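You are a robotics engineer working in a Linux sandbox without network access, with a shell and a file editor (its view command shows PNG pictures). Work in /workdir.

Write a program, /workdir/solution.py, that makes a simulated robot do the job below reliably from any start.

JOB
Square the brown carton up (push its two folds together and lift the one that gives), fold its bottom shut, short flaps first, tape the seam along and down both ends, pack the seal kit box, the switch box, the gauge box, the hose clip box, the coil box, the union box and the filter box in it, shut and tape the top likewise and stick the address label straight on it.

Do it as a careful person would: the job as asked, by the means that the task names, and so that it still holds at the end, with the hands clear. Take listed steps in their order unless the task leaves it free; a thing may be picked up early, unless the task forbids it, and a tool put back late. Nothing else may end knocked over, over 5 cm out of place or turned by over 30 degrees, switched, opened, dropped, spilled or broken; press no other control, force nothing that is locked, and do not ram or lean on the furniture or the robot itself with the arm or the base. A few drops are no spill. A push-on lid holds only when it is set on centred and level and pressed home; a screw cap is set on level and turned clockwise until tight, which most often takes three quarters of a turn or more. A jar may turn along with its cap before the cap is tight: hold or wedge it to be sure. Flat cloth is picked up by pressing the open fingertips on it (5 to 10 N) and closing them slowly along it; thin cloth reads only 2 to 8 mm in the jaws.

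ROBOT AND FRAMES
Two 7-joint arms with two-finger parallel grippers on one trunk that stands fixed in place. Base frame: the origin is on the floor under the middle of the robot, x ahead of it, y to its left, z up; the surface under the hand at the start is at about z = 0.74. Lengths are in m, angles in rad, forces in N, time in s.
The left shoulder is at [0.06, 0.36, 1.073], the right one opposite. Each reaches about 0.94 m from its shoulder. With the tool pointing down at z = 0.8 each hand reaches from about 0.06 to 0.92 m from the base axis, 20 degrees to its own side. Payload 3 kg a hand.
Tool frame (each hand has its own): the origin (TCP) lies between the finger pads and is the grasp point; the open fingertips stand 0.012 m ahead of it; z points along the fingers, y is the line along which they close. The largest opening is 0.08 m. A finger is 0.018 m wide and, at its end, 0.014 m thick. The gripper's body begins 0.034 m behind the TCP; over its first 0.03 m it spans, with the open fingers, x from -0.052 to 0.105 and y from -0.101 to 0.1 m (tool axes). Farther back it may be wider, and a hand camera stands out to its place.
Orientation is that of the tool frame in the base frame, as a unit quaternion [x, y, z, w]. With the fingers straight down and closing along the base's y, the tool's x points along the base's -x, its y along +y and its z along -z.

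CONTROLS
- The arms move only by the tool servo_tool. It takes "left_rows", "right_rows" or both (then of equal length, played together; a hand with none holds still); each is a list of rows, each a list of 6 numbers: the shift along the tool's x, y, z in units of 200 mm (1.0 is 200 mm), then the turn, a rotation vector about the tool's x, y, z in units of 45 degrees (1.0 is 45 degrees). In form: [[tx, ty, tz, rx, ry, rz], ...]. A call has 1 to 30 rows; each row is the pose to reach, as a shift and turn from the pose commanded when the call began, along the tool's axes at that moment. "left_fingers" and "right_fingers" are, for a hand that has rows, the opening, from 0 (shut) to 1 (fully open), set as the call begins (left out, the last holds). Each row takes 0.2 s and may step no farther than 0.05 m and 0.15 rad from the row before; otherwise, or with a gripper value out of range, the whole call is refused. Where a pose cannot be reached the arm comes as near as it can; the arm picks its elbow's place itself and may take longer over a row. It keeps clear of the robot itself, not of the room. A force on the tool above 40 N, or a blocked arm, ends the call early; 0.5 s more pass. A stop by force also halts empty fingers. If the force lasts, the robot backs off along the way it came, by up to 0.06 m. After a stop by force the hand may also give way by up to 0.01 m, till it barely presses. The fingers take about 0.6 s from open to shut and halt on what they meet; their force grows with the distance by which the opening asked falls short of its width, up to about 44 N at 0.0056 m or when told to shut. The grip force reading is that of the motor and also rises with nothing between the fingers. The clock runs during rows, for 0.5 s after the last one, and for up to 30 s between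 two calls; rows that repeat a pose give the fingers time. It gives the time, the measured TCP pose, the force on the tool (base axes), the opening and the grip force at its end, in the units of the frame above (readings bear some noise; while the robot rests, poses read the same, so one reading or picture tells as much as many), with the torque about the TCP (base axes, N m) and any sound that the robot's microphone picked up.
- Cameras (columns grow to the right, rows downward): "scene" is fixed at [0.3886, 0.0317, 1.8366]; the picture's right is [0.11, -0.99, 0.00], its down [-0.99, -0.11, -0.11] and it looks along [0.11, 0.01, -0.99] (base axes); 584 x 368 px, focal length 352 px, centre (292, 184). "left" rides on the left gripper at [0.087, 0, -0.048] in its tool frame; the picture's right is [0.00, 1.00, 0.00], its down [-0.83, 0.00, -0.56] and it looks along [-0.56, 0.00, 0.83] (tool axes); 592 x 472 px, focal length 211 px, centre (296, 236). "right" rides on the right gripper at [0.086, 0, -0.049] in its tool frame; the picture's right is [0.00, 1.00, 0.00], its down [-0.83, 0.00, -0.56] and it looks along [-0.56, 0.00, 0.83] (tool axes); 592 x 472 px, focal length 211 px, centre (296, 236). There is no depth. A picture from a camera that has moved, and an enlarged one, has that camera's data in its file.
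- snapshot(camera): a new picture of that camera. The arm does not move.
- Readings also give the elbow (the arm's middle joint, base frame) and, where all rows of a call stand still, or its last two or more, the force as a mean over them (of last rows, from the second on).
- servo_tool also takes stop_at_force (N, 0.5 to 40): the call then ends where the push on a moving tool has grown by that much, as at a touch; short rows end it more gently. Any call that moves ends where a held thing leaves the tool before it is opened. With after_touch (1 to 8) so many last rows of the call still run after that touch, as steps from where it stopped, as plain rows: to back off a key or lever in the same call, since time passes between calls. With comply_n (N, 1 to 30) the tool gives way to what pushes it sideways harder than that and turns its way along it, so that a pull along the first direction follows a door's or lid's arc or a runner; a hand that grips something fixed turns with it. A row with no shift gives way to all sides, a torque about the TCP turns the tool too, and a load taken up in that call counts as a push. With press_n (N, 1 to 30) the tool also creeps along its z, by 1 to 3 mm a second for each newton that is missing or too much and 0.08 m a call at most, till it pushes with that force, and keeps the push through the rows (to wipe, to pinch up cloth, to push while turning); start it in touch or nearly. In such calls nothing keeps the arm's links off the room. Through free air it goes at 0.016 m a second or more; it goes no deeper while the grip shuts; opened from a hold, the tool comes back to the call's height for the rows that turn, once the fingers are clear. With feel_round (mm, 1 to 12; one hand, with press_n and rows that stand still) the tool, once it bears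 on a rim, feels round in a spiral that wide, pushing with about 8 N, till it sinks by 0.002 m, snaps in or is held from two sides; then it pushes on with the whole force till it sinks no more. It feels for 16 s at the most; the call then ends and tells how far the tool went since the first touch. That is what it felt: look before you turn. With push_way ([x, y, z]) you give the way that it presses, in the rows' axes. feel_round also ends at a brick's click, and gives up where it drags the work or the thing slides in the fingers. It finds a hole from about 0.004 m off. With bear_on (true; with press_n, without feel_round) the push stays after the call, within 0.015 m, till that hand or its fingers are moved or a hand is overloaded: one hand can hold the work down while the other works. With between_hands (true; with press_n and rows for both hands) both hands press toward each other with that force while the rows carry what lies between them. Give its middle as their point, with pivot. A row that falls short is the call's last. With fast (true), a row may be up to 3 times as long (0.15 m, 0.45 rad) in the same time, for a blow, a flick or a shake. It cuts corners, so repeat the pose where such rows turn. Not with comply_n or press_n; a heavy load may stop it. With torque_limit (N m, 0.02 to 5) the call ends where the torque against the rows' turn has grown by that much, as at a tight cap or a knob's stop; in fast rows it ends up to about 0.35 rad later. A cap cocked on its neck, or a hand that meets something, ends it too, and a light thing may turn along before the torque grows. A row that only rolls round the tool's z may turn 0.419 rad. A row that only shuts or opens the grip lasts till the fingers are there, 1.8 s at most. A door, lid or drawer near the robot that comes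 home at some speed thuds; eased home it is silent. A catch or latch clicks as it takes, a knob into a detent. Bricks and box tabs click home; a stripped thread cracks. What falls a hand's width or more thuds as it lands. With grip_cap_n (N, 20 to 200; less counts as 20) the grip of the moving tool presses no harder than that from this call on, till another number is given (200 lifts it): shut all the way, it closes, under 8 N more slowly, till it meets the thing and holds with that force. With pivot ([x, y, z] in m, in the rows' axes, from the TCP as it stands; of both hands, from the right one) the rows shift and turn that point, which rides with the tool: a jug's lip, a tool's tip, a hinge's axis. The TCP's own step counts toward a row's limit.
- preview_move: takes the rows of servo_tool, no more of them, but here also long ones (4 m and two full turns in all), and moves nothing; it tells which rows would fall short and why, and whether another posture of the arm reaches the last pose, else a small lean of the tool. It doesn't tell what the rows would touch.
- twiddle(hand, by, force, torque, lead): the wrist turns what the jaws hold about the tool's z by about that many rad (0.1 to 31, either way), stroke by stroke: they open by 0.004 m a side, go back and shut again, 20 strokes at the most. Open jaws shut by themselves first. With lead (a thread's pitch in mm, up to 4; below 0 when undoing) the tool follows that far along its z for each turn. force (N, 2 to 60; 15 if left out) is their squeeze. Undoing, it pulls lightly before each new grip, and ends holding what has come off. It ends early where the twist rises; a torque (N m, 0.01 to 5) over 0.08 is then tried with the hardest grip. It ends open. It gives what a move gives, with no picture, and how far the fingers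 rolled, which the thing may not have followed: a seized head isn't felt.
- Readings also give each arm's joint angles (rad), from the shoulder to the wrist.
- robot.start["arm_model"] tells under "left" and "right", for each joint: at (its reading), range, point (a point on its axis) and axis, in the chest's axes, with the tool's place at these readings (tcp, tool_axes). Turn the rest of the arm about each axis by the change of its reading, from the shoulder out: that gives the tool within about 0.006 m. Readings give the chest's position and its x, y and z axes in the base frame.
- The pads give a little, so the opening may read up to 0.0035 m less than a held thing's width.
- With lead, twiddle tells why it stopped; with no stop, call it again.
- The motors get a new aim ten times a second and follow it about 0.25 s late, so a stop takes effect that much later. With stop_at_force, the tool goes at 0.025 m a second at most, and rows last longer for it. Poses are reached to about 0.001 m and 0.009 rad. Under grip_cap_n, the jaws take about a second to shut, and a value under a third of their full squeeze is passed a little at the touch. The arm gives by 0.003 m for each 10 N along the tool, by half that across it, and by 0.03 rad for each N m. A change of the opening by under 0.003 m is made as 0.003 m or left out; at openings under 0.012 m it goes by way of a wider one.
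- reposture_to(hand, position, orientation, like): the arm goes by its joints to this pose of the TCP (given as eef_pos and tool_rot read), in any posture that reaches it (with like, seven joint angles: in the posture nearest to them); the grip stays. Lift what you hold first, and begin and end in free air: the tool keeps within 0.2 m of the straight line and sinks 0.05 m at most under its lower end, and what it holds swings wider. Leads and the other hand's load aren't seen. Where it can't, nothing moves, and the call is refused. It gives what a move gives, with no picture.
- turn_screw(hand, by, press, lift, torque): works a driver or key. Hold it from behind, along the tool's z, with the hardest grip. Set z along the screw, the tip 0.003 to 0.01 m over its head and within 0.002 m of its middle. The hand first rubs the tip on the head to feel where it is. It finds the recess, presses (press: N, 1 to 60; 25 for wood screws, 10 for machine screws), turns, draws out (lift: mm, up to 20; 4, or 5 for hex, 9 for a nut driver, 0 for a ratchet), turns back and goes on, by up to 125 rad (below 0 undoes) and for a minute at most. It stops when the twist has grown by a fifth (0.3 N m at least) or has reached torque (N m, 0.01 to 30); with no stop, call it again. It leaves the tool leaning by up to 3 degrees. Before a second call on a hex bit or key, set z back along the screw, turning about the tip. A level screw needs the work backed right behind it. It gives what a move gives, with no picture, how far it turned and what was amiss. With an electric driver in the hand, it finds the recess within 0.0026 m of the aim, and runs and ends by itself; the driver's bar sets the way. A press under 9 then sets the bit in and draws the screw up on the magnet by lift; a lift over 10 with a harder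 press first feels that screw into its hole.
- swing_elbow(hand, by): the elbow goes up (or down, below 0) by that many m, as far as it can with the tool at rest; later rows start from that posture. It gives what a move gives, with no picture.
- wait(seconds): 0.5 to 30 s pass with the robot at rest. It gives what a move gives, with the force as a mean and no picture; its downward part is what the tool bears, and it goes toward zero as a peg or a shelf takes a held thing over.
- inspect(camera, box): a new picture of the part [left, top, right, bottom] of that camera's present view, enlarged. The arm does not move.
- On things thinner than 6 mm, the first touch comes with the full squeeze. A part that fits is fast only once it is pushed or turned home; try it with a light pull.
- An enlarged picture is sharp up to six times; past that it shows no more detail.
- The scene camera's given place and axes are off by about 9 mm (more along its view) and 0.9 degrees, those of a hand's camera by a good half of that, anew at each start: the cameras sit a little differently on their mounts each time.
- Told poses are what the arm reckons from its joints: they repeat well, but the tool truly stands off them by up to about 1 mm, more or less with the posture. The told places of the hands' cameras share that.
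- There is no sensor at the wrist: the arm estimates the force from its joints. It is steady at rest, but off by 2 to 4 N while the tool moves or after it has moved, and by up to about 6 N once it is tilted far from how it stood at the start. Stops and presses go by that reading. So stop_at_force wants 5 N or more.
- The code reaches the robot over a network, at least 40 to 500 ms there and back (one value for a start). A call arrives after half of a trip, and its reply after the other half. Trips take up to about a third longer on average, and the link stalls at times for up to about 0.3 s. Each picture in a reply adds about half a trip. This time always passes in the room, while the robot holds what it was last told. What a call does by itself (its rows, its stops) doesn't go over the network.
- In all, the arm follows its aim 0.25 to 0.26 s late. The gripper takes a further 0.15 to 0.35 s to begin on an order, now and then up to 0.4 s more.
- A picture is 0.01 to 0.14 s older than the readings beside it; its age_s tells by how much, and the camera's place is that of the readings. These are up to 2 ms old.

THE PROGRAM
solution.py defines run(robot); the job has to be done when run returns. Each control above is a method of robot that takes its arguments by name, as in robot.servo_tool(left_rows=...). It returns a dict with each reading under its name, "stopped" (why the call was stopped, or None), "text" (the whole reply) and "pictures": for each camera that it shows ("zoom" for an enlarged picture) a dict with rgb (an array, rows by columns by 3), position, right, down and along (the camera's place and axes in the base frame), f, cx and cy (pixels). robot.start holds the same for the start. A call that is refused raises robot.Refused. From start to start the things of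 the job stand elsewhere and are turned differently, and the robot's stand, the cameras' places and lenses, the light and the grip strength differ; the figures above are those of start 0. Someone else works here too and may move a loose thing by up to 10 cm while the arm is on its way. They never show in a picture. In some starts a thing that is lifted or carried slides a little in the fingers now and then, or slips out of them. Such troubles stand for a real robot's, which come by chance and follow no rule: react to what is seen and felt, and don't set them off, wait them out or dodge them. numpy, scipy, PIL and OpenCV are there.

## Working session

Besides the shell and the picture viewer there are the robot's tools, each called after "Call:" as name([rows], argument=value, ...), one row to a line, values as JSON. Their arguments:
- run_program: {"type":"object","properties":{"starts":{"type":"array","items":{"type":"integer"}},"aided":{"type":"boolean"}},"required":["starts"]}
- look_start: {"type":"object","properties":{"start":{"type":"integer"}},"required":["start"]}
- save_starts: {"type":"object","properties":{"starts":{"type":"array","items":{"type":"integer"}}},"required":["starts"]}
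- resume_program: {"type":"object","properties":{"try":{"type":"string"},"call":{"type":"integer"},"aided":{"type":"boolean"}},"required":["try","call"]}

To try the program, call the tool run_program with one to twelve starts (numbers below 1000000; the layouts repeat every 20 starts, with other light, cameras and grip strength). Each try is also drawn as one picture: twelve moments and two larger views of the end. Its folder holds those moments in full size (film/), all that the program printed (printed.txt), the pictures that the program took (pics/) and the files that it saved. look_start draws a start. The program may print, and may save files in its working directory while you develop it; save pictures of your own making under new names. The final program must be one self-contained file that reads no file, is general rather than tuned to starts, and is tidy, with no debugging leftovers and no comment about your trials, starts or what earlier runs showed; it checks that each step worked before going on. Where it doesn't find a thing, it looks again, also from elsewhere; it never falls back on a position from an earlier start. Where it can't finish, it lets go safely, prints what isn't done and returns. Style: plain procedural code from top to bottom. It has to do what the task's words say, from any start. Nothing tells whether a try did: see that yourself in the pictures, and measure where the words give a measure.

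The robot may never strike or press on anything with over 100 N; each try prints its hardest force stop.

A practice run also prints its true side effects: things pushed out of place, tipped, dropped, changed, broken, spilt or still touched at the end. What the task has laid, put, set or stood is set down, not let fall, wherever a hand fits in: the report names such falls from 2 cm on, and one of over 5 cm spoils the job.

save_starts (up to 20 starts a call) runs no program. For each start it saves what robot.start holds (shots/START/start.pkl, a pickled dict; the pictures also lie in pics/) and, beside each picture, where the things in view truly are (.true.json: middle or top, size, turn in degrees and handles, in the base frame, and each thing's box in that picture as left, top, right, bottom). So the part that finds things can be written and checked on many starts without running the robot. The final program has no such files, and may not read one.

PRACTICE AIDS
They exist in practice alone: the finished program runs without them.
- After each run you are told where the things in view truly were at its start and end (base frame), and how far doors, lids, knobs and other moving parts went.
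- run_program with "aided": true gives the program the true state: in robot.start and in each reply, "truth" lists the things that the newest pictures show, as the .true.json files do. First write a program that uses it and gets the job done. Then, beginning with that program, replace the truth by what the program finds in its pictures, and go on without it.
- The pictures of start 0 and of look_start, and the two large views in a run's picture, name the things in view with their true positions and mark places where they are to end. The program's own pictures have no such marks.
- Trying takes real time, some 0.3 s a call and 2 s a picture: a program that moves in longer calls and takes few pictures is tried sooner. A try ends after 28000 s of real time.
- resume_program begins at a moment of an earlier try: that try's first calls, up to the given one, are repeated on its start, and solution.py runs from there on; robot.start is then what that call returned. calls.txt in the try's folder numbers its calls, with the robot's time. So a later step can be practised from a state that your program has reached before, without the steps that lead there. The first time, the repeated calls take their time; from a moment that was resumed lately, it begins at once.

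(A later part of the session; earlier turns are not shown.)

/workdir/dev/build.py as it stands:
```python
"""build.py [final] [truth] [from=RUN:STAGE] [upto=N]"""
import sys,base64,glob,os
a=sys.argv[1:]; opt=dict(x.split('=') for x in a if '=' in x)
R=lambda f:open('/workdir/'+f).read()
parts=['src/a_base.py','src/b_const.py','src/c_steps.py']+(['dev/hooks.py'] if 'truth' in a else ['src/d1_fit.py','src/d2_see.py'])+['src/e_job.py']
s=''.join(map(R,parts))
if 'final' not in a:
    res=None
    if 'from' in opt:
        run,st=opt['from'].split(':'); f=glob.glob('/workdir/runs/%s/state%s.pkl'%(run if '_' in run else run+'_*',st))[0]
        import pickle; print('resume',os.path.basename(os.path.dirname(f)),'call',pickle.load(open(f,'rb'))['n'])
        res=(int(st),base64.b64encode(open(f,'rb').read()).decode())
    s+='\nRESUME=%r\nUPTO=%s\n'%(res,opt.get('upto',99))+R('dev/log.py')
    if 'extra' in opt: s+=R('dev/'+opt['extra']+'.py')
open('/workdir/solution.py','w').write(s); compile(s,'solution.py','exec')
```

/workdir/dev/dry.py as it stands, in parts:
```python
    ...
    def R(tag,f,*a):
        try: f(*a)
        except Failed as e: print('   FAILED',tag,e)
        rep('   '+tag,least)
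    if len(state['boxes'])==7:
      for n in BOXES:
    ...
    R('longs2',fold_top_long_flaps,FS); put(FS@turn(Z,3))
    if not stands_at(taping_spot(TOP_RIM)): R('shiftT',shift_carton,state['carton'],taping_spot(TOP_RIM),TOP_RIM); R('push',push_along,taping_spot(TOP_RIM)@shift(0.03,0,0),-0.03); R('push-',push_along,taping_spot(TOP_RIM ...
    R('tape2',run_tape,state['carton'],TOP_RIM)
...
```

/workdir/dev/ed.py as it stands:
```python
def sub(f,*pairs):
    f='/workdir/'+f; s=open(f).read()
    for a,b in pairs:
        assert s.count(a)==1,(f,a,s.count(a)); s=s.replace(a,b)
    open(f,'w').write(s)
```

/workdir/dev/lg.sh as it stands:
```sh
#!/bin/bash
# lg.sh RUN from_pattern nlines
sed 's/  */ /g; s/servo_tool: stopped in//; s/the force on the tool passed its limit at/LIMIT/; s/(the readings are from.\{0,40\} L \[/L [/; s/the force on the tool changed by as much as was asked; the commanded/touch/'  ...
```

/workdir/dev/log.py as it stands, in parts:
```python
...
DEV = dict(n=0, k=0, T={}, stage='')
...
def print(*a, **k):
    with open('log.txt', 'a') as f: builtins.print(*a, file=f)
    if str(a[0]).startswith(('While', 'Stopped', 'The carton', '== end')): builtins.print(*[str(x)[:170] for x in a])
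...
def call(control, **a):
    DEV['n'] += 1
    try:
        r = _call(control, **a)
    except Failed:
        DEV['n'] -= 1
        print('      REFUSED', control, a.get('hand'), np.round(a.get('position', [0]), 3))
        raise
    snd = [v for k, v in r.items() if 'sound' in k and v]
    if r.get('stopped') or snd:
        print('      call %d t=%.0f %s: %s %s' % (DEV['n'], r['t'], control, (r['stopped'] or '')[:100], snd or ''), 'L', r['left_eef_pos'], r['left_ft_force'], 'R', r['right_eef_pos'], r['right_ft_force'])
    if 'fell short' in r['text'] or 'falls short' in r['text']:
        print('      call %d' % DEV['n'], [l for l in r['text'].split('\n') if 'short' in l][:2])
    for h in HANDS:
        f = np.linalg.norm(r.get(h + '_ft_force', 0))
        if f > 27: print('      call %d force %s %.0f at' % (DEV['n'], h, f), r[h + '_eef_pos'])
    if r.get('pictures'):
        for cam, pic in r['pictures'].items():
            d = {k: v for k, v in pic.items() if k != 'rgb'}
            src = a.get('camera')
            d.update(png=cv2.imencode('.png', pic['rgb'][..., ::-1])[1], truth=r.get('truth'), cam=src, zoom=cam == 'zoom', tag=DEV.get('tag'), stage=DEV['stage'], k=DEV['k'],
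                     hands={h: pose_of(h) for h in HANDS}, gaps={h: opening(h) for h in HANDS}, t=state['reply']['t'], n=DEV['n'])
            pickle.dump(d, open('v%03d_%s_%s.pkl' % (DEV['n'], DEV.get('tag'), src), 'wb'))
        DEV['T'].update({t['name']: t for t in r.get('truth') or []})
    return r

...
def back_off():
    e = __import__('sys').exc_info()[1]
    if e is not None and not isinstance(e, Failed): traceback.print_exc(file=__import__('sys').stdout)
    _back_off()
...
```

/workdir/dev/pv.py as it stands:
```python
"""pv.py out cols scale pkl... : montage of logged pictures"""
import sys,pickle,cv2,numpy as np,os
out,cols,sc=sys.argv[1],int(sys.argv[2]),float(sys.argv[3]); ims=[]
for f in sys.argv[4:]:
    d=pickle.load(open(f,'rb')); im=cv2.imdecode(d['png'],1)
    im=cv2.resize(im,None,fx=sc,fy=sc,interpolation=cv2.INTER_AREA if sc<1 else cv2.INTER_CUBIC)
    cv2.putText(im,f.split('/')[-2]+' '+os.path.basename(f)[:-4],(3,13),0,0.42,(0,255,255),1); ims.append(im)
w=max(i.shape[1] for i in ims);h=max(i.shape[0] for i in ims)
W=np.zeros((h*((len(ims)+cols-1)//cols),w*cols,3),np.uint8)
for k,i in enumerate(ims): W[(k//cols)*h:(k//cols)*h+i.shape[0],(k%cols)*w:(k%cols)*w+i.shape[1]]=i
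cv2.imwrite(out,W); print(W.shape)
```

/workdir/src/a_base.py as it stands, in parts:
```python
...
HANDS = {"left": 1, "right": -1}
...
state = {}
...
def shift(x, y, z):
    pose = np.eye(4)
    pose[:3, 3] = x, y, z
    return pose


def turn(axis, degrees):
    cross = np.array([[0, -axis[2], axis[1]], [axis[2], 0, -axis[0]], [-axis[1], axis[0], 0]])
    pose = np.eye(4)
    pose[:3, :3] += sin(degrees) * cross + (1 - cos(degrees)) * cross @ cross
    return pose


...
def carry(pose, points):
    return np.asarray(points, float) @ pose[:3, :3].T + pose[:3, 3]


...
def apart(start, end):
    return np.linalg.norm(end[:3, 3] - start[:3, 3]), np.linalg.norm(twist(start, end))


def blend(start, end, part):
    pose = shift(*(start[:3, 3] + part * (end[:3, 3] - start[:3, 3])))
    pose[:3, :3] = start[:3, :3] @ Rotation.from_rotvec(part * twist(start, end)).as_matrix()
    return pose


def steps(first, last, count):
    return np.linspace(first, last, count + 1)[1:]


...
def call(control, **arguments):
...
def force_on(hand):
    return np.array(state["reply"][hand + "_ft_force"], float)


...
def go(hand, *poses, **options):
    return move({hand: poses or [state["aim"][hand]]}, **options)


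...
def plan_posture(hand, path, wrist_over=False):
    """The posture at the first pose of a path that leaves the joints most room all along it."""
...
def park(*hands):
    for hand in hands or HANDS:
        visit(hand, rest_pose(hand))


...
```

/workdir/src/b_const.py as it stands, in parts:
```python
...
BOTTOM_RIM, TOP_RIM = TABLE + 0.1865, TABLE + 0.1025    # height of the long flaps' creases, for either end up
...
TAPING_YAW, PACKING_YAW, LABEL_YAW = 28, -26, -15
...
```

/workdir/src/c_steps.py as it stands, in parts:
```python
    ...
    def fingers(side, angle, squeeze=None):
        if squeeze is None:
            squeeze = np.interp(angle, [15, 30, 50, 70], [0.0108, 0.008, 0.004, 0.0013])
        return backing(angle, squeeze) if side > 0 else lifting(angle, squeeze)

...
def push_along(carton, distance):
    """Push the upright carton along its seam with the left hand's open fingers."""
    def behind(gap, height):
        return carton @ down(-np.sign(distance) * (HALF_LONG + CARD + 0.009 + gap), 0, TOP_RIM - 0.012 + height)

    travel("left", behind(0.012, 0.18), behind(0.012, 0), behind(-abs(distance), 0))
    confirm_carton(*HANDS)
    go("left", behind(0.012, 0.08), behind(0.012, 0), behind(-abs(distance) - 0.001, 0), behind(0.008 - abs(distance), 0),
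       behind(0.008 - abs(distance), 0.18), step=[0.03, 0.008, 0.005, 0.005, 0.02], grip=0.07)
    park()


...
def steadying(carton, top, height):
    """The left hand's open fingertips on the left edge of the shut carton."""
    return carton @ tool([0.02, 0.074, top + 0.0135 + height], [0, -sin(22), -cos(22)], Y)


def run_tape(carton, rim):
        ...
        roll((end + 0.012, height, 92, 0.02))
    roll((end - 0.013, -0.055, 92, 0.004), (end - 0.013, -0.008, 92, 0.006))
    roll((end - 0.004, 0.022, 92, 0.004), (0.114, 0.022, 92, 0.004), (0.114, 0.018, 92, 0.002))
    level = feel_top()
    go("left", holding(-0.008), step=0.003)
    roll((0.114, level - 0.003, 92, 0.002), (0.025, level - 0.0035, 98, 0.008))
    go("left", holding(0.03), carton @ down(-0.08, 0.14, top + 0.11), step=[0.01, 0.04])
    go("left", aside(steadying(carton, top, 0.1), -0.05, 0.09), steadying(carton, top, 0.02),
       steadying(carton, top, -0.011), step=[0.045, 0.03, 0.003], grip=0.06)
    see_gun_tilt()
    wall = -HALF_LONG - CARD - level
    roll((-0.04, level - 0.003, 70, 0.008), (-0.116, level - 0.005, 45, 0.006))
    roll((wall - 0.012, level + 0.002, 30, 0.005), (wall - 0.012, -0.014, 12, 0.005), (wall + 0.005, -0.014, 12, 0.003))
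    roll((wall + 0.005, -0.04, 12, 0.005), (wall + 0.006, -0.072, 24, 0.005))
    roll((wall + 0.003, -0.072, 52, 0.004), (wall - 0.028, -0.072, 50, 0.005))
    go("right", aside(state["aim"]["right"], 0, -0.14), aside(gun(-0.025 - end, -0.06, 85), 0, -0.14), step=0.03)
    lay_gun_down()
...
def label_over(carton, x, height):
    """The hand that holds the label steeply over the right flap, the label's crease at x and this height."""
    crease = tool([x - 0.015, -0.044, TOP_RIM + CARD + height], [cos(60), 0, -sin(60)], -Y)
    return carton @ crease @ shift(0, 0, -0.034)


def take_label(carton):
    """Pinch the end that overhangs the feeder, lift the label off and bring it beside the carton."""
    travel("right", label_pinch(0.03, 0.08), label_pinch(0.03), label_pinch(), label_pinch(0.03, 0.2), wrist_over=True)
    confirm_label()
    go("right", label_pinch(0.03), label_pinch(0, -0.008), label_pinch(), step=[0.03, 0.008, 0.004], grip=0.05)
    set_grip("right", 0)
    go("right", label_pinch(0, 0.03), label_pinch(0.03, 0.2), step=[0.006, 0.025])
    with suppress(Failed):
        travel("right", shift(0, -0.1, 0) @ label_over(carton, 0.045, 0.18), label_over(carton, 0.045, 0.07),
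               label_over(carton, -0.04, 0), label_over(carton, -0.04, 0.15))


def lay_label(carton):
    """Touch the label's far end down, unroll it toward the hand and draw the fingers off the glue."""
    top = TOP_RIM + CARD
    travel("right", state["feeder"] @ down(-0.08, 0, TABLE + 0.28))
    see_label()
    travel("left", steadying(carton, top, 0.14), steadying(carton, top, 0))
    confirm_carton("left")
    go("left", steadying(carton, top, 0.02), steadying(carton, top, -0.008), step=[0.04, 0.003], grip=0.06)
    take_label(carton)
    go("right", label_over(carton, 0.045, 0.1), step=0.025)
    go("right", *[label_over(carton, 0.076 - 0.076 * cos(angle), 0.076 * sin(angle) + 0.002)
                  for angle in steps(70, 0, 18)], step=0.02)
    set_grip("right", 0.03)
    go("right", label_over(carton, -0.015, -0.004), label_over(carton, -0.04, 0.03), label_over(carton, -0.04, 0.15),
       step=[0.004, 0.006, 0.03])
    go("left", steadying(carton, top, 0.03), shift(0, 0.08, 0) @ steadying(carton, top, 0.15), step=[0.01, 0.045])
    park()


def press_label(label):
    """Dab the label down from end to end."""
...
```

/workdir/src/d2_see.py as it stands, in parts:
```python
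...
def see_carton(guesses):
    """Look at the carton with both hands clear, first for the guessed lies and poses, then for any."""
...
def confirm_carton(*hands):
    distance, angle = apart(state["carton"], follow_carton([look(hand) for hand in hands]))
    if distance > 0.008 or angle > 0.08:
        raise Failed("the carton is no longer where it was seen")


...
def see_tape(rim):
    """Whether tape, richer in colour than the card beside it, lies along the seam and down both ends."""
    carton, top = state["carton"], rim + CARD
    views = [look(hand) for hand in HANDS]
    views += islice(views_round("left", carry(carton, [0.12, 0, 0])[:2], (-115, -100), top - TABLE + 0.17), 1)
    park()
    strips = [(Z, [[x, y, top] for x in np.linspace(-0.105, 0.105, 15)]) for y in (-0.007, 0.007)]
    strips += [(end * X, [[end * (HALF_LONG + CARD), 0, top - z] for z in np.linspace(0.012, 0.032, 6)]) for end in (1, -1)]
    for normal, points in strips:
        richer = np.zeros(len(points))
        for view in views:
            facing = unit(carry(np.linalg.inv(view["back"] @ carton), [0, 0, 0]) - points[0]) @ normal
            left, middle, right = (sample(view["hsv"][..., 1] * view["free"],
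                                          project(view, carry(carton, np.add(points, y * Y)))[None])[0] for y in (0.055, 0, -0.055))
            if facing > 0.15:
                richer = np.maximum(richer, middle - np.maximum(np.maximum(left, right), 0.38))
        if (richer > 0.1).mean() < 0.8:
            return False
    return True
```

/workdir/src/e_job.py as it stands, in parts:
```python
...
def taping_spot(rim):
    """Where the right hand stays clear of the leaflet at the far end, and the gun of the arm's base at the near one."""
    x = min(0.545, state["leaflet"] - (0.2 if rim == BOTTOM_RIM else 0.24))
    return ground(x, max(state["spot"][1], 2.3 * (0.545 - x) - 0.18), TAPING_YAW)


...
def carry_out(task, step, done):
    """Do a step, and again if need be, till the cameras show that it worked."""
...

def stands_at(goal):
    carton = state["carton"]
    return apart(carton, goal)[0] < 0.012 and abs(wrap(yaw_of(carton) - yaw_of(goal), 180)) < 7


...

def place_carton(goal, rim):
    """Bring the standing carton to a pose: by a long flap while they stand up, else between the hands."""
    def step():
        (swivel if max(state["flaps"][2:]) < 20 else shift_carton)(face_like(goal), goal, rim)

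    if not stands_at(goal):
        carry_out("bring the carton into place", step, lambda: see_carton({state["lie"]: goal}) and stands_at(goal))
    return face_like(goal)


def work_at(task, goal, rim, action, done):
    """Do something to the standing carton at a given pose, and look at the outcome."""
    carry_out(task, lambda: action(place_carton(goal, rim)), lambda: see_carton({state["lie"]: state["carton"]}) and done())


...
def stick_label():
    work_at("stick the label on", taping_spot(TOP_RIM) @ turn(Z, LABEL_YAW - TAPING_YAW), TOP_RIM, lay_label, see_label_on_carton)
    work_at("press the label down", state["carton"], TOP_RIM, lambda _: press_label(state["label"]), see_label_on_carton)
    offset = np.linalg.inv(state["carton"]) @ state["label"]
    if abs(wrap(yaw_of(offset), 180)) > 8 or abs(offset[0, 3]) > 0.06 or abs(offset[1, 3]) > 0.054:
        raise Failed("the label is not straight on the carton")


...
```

```bash
cd /workdir && python3 - <<'E'
exec(open('dev/ed.py').read())
sub('src/d2_see.py',('(richer > 0.1).mean()','(richer > 0.05).mean()'))
sub('src/c_steps.py',('''    """Push the upright carton along its seam with the left hand's open fingers."""''','''    """Push the upright carton along its seam with one hand's open fingers."""'''),
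('''    travel("left", behind(0.012, 0.18), behind(0.012, 0), behind(-abs(distance), 0))
    confirm_carton(*HANDS)
    go("left", behind(0.012, 0.08), behind(0.012, 0), behind(-abs(distance) - 0.001, 0), behind(0.008 - abs(distance), 0),
       behind(0.008 - abs(distance), 0.18), step=[0.03, 0.008, 0.005, 0.005, 0.02], grip=0.07)
''','''    stroke = abs(distance) + 0.001
    path = [behind(0.012, 0.15), behind(0.012, 0), behind(-stroke, 0), behind(0.008 - stroke, 0), behind(0.008 - stroke, 0.15)]
    hand = max(HANDS, key=lambda hand: plan_posture(hand, path)[0])
    travel(hand, *path)
    confirm_carton(*HANDS)
    go(hand, *path[1:], step=[0.012, 0.005, 0.005, 0.02], grip=0.07)
'''),('steadying(carton, top, -0.011)','steadying(carton, top, -0.010)'))
sub('src/e_job.py',('''def stands_at(goal):
    carton = state["carton"]
    return apart(carton, goal)[0] < 0.012 and''','''def stands_at(goal, within):
    carton = state["carton"]
    return apart(carton, goal)[0] < within and'''),
('def place_carton(goal, rim):','def place_carton(goal, rim, within=0.012):'),
('''    if not stands_at(goal):
        carry_out("bring the carton into place", step, lambda: see_carton({state["lie"]: goal}) and stands_at(goal))''',
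'''    if not stands_at(goal, within):
        carry_out("bring the carton into place", step, lambda: see_carton({state["lie"]: goal}) and stands_at(goal, within))'''),
('def work_at(task, goal, rim, action, done):','def work_at(task, goal, rim, action, done, within=0.012):'),
('''    carry_out(task, lambda: action(place_carton(goal, rim)), lambda: see_carton({state["lie"]: state["carton"]}) and done())''',
'''    carry_out(task, lambda: action(place_carton(goal, rim, within)),
              lambda: see_carton({state["lie"]: state["carton"]}) and done())'''),
('''    work_at("stick the label on", taping_spot(TOP_RIM) @ turn(Z, LABEL_YAW - TAPING_YAW), TOP_RIM, lay_label, see_label_on_carton)
    work_at("press the label down", state["carton"], TOP_RIM, lambda _: press_label(state["label"]), see_label_on_carton)''',
'''    goal = taping_spot(TOP_RIM) @ turn(Z, LABEL_YAW - TAPING_YAW)
    work_at("stick the label on", goal, TOP_RIM, lay_label, see_label_on_carton, 0.035)
    work_at("press the label down", goal, TOP_RIM, lambda _: press_label(state["label"]), see_label_on_carton, 0.1)'''))
sub('dev/log.py',('''    except Failed:
        DEV['n'] -= 1
        print('      REFUSED', control, a.get('hand'), np.round(a.get('position', [0]), 3))''','''    except Failed as e:
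        DEV['n'] -= 1
        print('      REFUSED', control, a.get('hand'), np.round(a.get('position', [0]), 3), str(e)[25:300])'''),
("if e is not None and not isinstance(e, Failed)","if e is not None and not isinstance(e, (Failed, GivenUp))"))
sub('dev/dry.py',('stands_at(taping_spot(TOP_RIM))','stands_at(taping_spot(TOP_RIM),0.012)'))
E
cat > dev/x1.py <<'E'

_tr=travel
def travel(hand,*path,**k):
    try: return _tr(hand,*path,**k)
    except Failed as e:
        builtins.print(e, state['reply']['right_joint angles'],plan_posture(hand,path)[1])
        for dx,dy,dz in ((0,-0.06,0),(0,-0.12,0),(0.05,-0.12,0.05),(-0.05,-0.12,0.05),(0,-0.2,0.08)):
            try:
                _tr(hand,shift(dx,dy,dz)@path[0],*path,**k); builtins.print('ok',dx,dy,dz,state['reply']['right_joint angles']); return
            except Failed as e: builtins.print(dx,dy,dz,str(e)[:100])
E
python3 dev/build.py from=089_start9:10 extra=x1
```

```text
resume 089_start9 call 403
```

```bash
cd /workdir && python3 dev/build.py from=089_start8:10 extra=x1
```

```text
resume 089_start8 call 401
```

Call:
resume_program(try="089_start8", call=401)

```text
start 8: the program ran to its end; ended at 1043 s after 92 calls; force stops 0; side effects: pk label is still touched; picture: runs/090_start8/film.png
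truly, at the start (base frame, m): brown carton middle [0.537, -0.027, 0.742], turned -102.0 degrees; seal kit box middle [0.461, 0.292, 0.752], turned -93.0 degrees; brown carton inside top [0.493, -0.017, 0.828], turned -102.0 degrees; switch box middle [0.456, 0.179, 0.754], turned -129.0 degrees; gauge box middle [0.656, 0.237, 0.758], turned 117.0 degrees; hose clip box middle [0.547, 0.16, 0.755], turned -55.0 degrees; coil box middle [0.556, 0.396, 0.76], turned -80.0 degrees; union box middle [0.713, 0.131, 0.753], turned -15.0 degrees; filter box middle [0.542, 0.257, 0.759], turned -127.0 degrees; address label middle [0.751, -0.283, 0.815], turned -82.0 degrees; brown carton back wall middle [0.501, -0.193, 0.752], turned to 178.0 degrees (shut 90.0, open 0.0); brown carton left wall middle [0.544, 0.008, 0.749], turned to 2.0 degrees (shut 90.0, open 0.0); brown carton back top flap middle [0.592, -0.213, 0.752], turned to 0.0 degrees (shut 90.0, open 0.0); brown carton back bottom flap middle [0.409, -0.173, 0.752], turned to 0.0 degrees (shut 90.0, open 0.0); brown carton front top flap middle [0.629, -0.047, 0.742], turned to 0.0 degrees (shut 90.0, open 0.0); brown carton front bottom flap middle [0.445, -0.007, 0.742], turned to 0.0 degrees (shut 90.0, open 0.0)
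truly, at the end (base frame, m): brown carton middle [0.535, -0.166, 0.792], turned 166.0 degrees; address label middle [0.397, -0.322, 1.111], turned -90.0 degrees; brown carton right top flap middle [0.479, -0.061, 0.839], turned to 89.7 degrees (shut 90.0, open 0.0); brown carton front top flap middle [0.546, -0.124, 0.843], turned to 90.0 degrees (shut 90.0, open 0.0); brown carton back top flap middle [0.564, -0.038, 0.843], turned to 90.0 degrees (shut 90.0, open 0.0); blue tape gun middle [0.532, -0.451, 0.769], turned 5.0 degrees; brown carton right wall middle [0.437, -0.051, 0.792], turned to 88.6 degrees (shut 90.0, open 0.0)
truly, parts that move: brown carton back wall turns from 90 (shut) to 0 (open) degrees: 178 at the start, 45.4 to 178 on the way, 91.4 at the end; brown carton left wall turns from 90 (shut) to 0 (open) degrees: 2 at the start, 2 to 90.2 on the way, 88.6 at the end; brown carton back top flap turns from 90 (shut) to 0 (open) degrees: 0 at the start, -0.1 to 90.3 on the way, 90 at the end; brown carton back bottom flap turns from 90 (shut) to 0 (open) degrees: 0 at the start, 0 to 90.3 on the way, 90 at the end; brown carton front top flap turns from 90 (shut) to 0 (open) degrees: 0 at the start, -1.5 to 90.3 on the way, 90 at the end; brown carton front bottom flap turns from 90 (shut) to 0 (open) degrees: 0 at the start, -0.1 to 90.3 on the way, 90 at the end; brown carton left bottom flap turns from 90 (shut) to 0 (open) degrees: 0 at the start, 0 to 148.5 on the way, 89.7 at the end; brown carton right bottom flap turns from 90 (shut) to 0 (open) degrees: -0 at the start, -0 to 146.7 on the way, 89.7 at the end
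the robot refused a move (it found no way there; nothing moved) [1.573, 0.855, -1.524, 2.22, 1.946, 0.586, -2.878] [ 0.245 -0.232  0.035  2.514 -0.581  0.467 -0.564]
0 -0.06 0 the robot refused a move (it found no way there; nothing moved)
0 -0.12 0 the robot refused a move (it found no way there; nothing moved)
0.05 -0.12 0.05 the robot refused a move (it found no way there; nothing moved)
-0.05 -0.12 0.05 the robot refused a move (it found no way there; nothing moved)
0 -0.2 0.08 the robot refused a move (it found no way there; nothing moved)
While trying to stick the label on: the label is nowhere to be seen.
While trying to stick the label on: the label is nowhere to be seen.
While trying to stick the label on: the label is nowhere to be seen.
While trying to stick the label on: the label is nowhere to be seen.
Stopped: could not stick the label on. Not done: sticking the label on.
== end: call 487 t=1041
```

```bash
cd /workdir && dev/lg.sh 090_start8 'stage 10' 14 200 | grep -v REFUSED;  dev/lg.sh 089_start8 'stage 10' 14 200; sed -n '402,440p' runs/090_start8/calls.txt | grep -v snap | tr '\n' ';'; ls runs/090_start8/*.pkl | head -16 | xargs -n1 basename | tr '\n' ' '; f=($(ls runs/090_start8/*seelabeloncarton*)); python3 dev/pv.py /tmp/a.png 2 1 ${f[0]} ${f[1]}
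```

```text
== stage 10 sticking the label on: call 401 t=903
 carton upright [ 0.555 -0.08 -14.601] rack 91.4 [90. 90. 86. 87.] share 0.97 
 label [ 0.752 -0.283 7.745] 
 carton upright [ 0.556 -0.08 -14.618] rack 91.3 [90. 90. 86. 87.] share 0.97 
 label on carton False [ 0.241 -0.146 22.363]
 carton upright [ 0.556 -0.081 -14.602] rack 91.5 [90. 90. 86. 87.] share 0.97 
 label on carton False [ 0.241 -0.146 22.347]
 carton upright [ 0.555 -0.081 -14.709] rack 91.4 [90. 90. 86. 87.] share 0.97 
 label on carton False [ 0.242 -0.146 22.454]
== stage 10 sticking the label on: call 401 t=903
 carton upright [ 0.555 -0.081 -15.007] rack 91.4 [90. 90. 86. 88.] share 0.97 err [20.9 84.6] -0.0
 label [ 0.752 -0.283 7.764] err [ 1.3 -0.1] -0.2
 REFUSED reposture_to right [ 0.556 -0.227 1.055]
 carton upright [ 0.555 -0.082 -14.988] rack 91.4 [90. 90. 86. 87.] share 0.88 err [21.1 85.2] 0.0
 label on carton True [ 0.006 -0.043 0.349]
 carton upright [ 0.555 -0.082 -14.998] rack 91.4 [90. 90. 86. 87.] share 0.89 err [21.2 85.3] 0.0
 label on carton True [ 0.006 -0.043 0.544]
The carton is packed, taped and labelled.
== end: call 446 t=1000
402 906.0 s reposture_to;403 908.7 s reposture_to;406 912.9 s servo_tool;407 916.2 s servo_tool;408 918.8 s servo_tool;409 921.3 s reposture_to;410 924.0 s reposture_to;413 927.9 s reposture_to;415 931.6 s reposture_to;417 935.6 s servo_tool;418 941.1 s reposture_to;420 944.1 s servo_tool;421 946.2 s servo_tool;422 950.2 s servo_tool;423 955.2 s servo_tool;424 959.8 s servo_tool;425 961.6 s servo_tool;426 965.9 s servo_tool;427 968.1 s servo_tool;428 971.7 s reposture_to;429 977.5 s reposture_to;434 982.5 s reposture_to;436 984.8 s reposture_to;438 987.3 s reposture_to;440 990.7 s reposture_to;state10.pkl v404_confirmcarton_left.pkl v405_confirmcarton_right.pkl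 v411_seecarton_left.pkl v412_seecarton_right.pkl v414_seelabel_right.pkl v416_confirmcarton_left.pkl v419_confirmlabel_right.pkl v430_seecarton_left.pkl v431_seecarton_right.pkl v432_seelabeloncarton_left.pkl v433_seelabeloncarton_right.pkl v435_seelabel_right.pkl v437_seelabel_right.pkl v439_seelabel_right.pkl v441_seelabel_right.pkl (472, 1184, 3)
```

View /tmp/a.png

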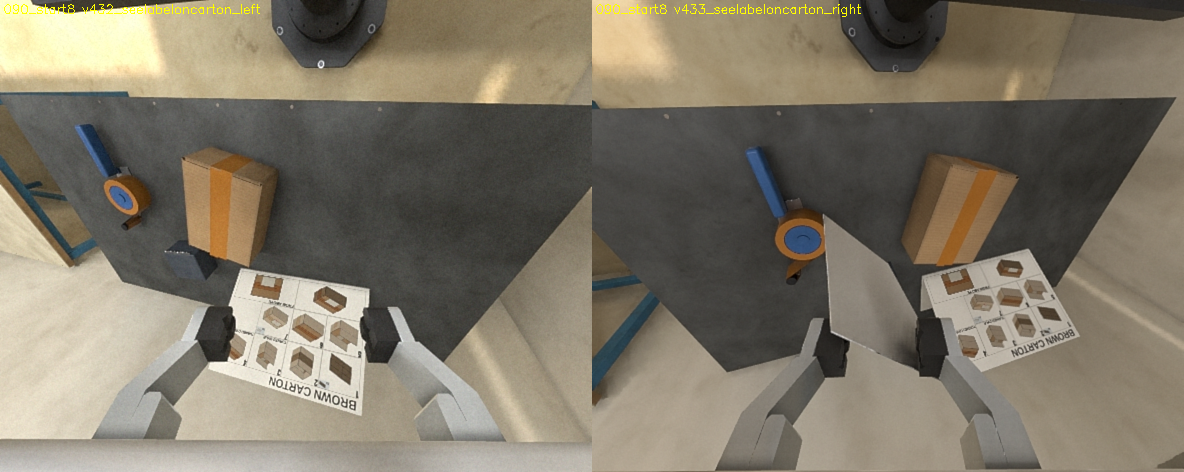

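```bash
cd /workdir && python3 - <<'E'
exec(open('dev/ed.py').read())
sub('src/c_steps.py',('''    with suppress(Failed):
        travel("right", shift(0, -0.1, 0) @ label_over(carton, 0.045, 0.18), label_over(carton, 0.045, 0.07),
               label_over(carton, -0.04, 0), label_over(carton, -0.04, 0.15))
''','''    with suppress(Failed):
        park("right")
    with suppress(Failed):
        travel("right", shift(0, -0.1, 0) @ label_over(carton, 0.045, 0.18), label_over(carton, 0.045, 0.07),
               label_over(carton, -0.04, 0), label_over(carton, -0.04, 0.15))
'''),
('''    go("right", label_over(carton, -0.015, -0.004), label_over(carton, -0.04, 0.03), label_over(carton, -0.04, 0.15),
       step=[0.004, 0.006, 0.03])''','''    go("right", label_over(carton, -0.015, -0.004), label_over(carton, -0.045, -0.004), label_over(carton, -0.055, 0.03),
       label_over(carton, -0.055, 0.15), step=[0.004, 0.004, 0.006, 0.03])'''))
E
cat > dev/x1.py <<'E'

_go=go
def go(hand,*p,**k):
    if hand=='right' and k.get('step')==[0.004, 0.004, 0.006, 0.03]:
        for P in [blend(state['aim'][hand],p[0],t) for t in steps(0,1,3)]+[blend(p[0],p[1],t) for t in steps(0,1,5)]+[p[2]]:
            _go(hand,P,P,P,step=0.004); r=call('snapshot',camera='right')
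            builtins.print(np.round(state['carton'][:3,:3].T@force_on('right'),1),[(np.round(carry(np.linalg.inv(state['carton']),t['centre']),3)) for t in r['truth'] if 'address' in t['name']])
        builtins.print(state['reply']['right_joint angles'])
        return _go(hand,p[3])
    return _go(hand,*p,**k)
E
python3 dev/build.py from=089_start8:10 extra=x1
```

```text
resume 089_start8 call 401
```

Call:
resume_program(try="089_start8", call=401, aided=true)

```text
start 8: the program ran to its end; ended at 1017 s after 65 calls; force stops 0; side effects: none; picture: runs/091_start8/film.png
truly, at the start (base frame, m): brown carton middle [0.537, -0.027, 0.742], turned -102.0 degrees; seal kit box middle [0.461, 0.292, 0.752], turned -93.0 degrees; brown carton inside top [0.493, -0.017, 0.828], turned -102.0 degrees; switch box middle [0.456, 0.179, 0.754], turned -129.0 degrees; gauge box middle [0.656, 0.237, 0.758], turned 117.0 degrees; hose clip box middle [0.547, 0.16, 0.755], turned -55.0 degrees; coil box middle [0.556, 0.396, 0.76], turned -80.0 degrees; union box middle [0.713, 0.131, 0.753], turned -15.0 degrees; filter box middle [0.542, 0.257, 0.759], turned -127.0 degrees; address label middle [0.751, -0.283, 0.815], turned -82.0 degrees; brown carton back wall middle [0.501, -0.193, 0.752], turned to 178.0 degrees (shut 90.0, open 0.0); brown carton left wall middle [0.544, 0.008, 0.749], turned to 2.0 degrees (shut 90.0, open 0.0); brown carton back top flap middle [0.592, -0.213, 0.752], turned to 0.0 degrees (shut 90.0, open 0.0); brown carton back bottom flap middle [0.409, -0.173, 0.752], turned to 0.0 degrees (shut 90.0, open 0.0); brown carton front top flap middle [0.629, -0.047, 0.742], turned to 0.0 degrees (shut 90.0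, open 0.0); brown carton front bottom flap middle [0.445, -0.007, 0.742], turned to 0.0 degrees (shut 90.0, open 0.0)
truly, at the end (base frame, m): brown carton middle [0.534, -0.166, 0.792], turned 165.0 degrees; address label middle [0.549, -0.124, 0.845], turned -105.0 degrees; brown carton right top flap middle [0.478, -0.06, 0.839], turned to 89.7 degrees (shut 90.0, open 0.0); brown carton front top flap middle [0.545, -0.124, 0.843], turned to 90.0 degrees (shut 90.0, open 0.0); brown carton back top flap middle [0.563, -0.038, 0.843], turned to 89.9 degrees (shut 90.0, open 0.0); blue tape gun middle [0.532, -0.451, 0.769], turned 5.0 degrees; brown carton right wall middle [0.436, -0.05, 0.792], turned to 88.6 degrees (shut 90.0, open 0.0)
truly, parts that move: brown carton back wall turns from 90 (shut) to 0 (open) degrees: 178 at the start, 91.4 to 178 on the way, 91.4 at the end; brown carton left wall turns from 90 (shut) to 0 (open) degrees: 2 at the start, 2 to 88.6 on the way, 88.6 at the end; brown carton back top flap turns from 90 (shut) to 0 (open) degrees: 0 at the start, 0 to 90.1 on the way, 89.9 at the end; brown carton back bottom flap turns from 90 (shut) to 0 (open) degrees: 0 at the start, 0 to 0 on the way, 0 at the end; brown carton front top flap turns from 90 (shut) to 0 (open) degrees: 0 at the start, 0 to 90.2 on the way, 90 at the end; brown carton front bottom flap turns from 90 (shut) to 0 (open) degrees: 0 at the start, 0 to 0 on the way, 0 at the end; brown carton right top flap turns from 90 (shut) to 0 (open) degrees: 89.9 at the start, 89.7 to 89.9 on the way, 89.7 at the end; brown carton right wall turns from 90 (shut) to 0 (open) degrees: 88.5 at the start, 88.5 to 88.6 on the way, 88.6 at the end
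[ 2.4 -0.4  1.3] [array([ 0.006, -0.044,  0.856])]
[2.1 0.  1.4] [array([ 0.005, -0.044,  0.852])]
[2.8 0.1 1.6] [array([ 0.004, -0.044,  0.845])]
[2.1 0.  1. ] [array([ 0.004, -0.044,  0.845])]
[1.2 0.  1.1] [array([ 0.004, -0.044,  0.845])]
[2.5 0.2 1.2] [array([ 0.004, -0.044,  0.845])]
[ 3.4 -0.   0.9] [array([ 0.004, -0.044,  0.845])]
[2.1 0.3 1.3] [array([ 0.005, -0.044,  0.845])]
[-0.3  0.  -1.3] [array([ 0.005, -0.044,  0.845])]
[2.25, 0.827, -1.358, 2.578, 1.061, 0.339, -1.269]
The carton is packed, taped and labelled.
== end: call 464 t=1016
```

```bash
cd /workdir && dev/lg.sh 091_start8 'stage 10' 14 200; python3 dev/pv.py /tmp/a.png 5 0.45 $(ls runs/091_start8/*stage_right*)
```

```text
== stage 10 sticking the label on: call 401 t=903
 carton upright [ 0.555 -0.08 -14.795] rack 91.5 [90. 90. 86. 87.] share 0.98 err [21.3 84.7] 0.2
 label [ 0.752 -0.283 7.75 ] err [1.3 0.2] -0.2
 REFUSED reposture_to right [ 0.39 -0.35 1.16] (it found no way there; nothing moved)
 REFUSED reposture_to right [ 0.557 -0.226 1.055] (it found no way there; nothing moved)
 carton upright [ 0.555 -0.081 -14.889] rack 91.4 [90. 90. 86. 87.] share 0.89 err [21.1 85.3] 0.1
 label on carton True [ 0.004 -0.043 0.156]
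 carton upright [ 0.555 -0.081 -15.005] rack 91.4 [90. 90. 86. 88.] share 0.90 err [21.2 85.5] -0.0
 label on carton True [ 0.004 -0.043 0.333]
The carton is packed, taped and labelled.
== end: call 464 t=1016
(424, 1330, 3)
```

View /tmp/a.png

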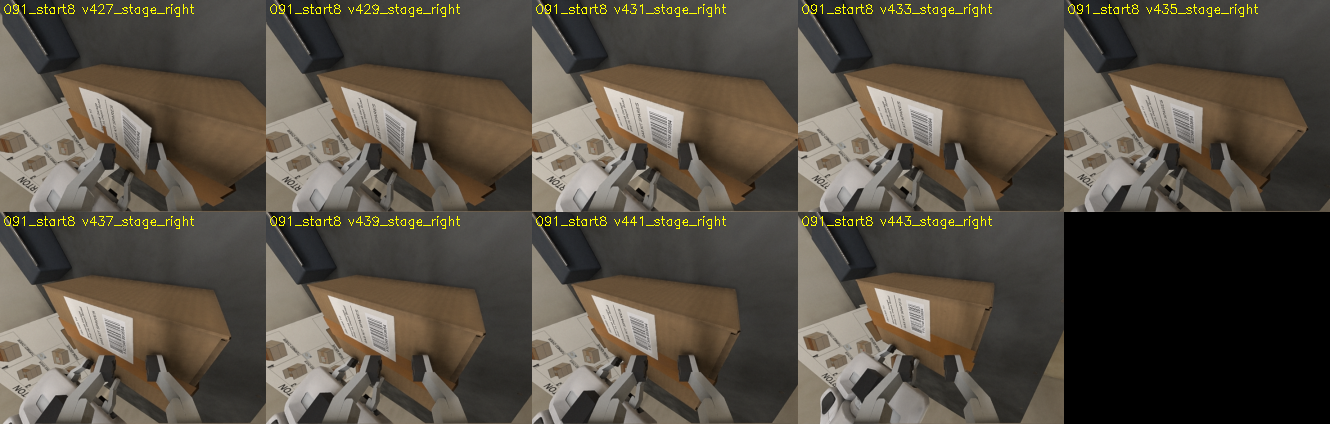

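```bash
cd /workdir; wc -l src/*.py
```

```text
  280 src/a_base.py
   78 src/b_const.py
  505 src/c_steps.py
  234 src/d1_fit.py
  261 src/d2_see.py
  358 src/e_job.py
 1716 total
```

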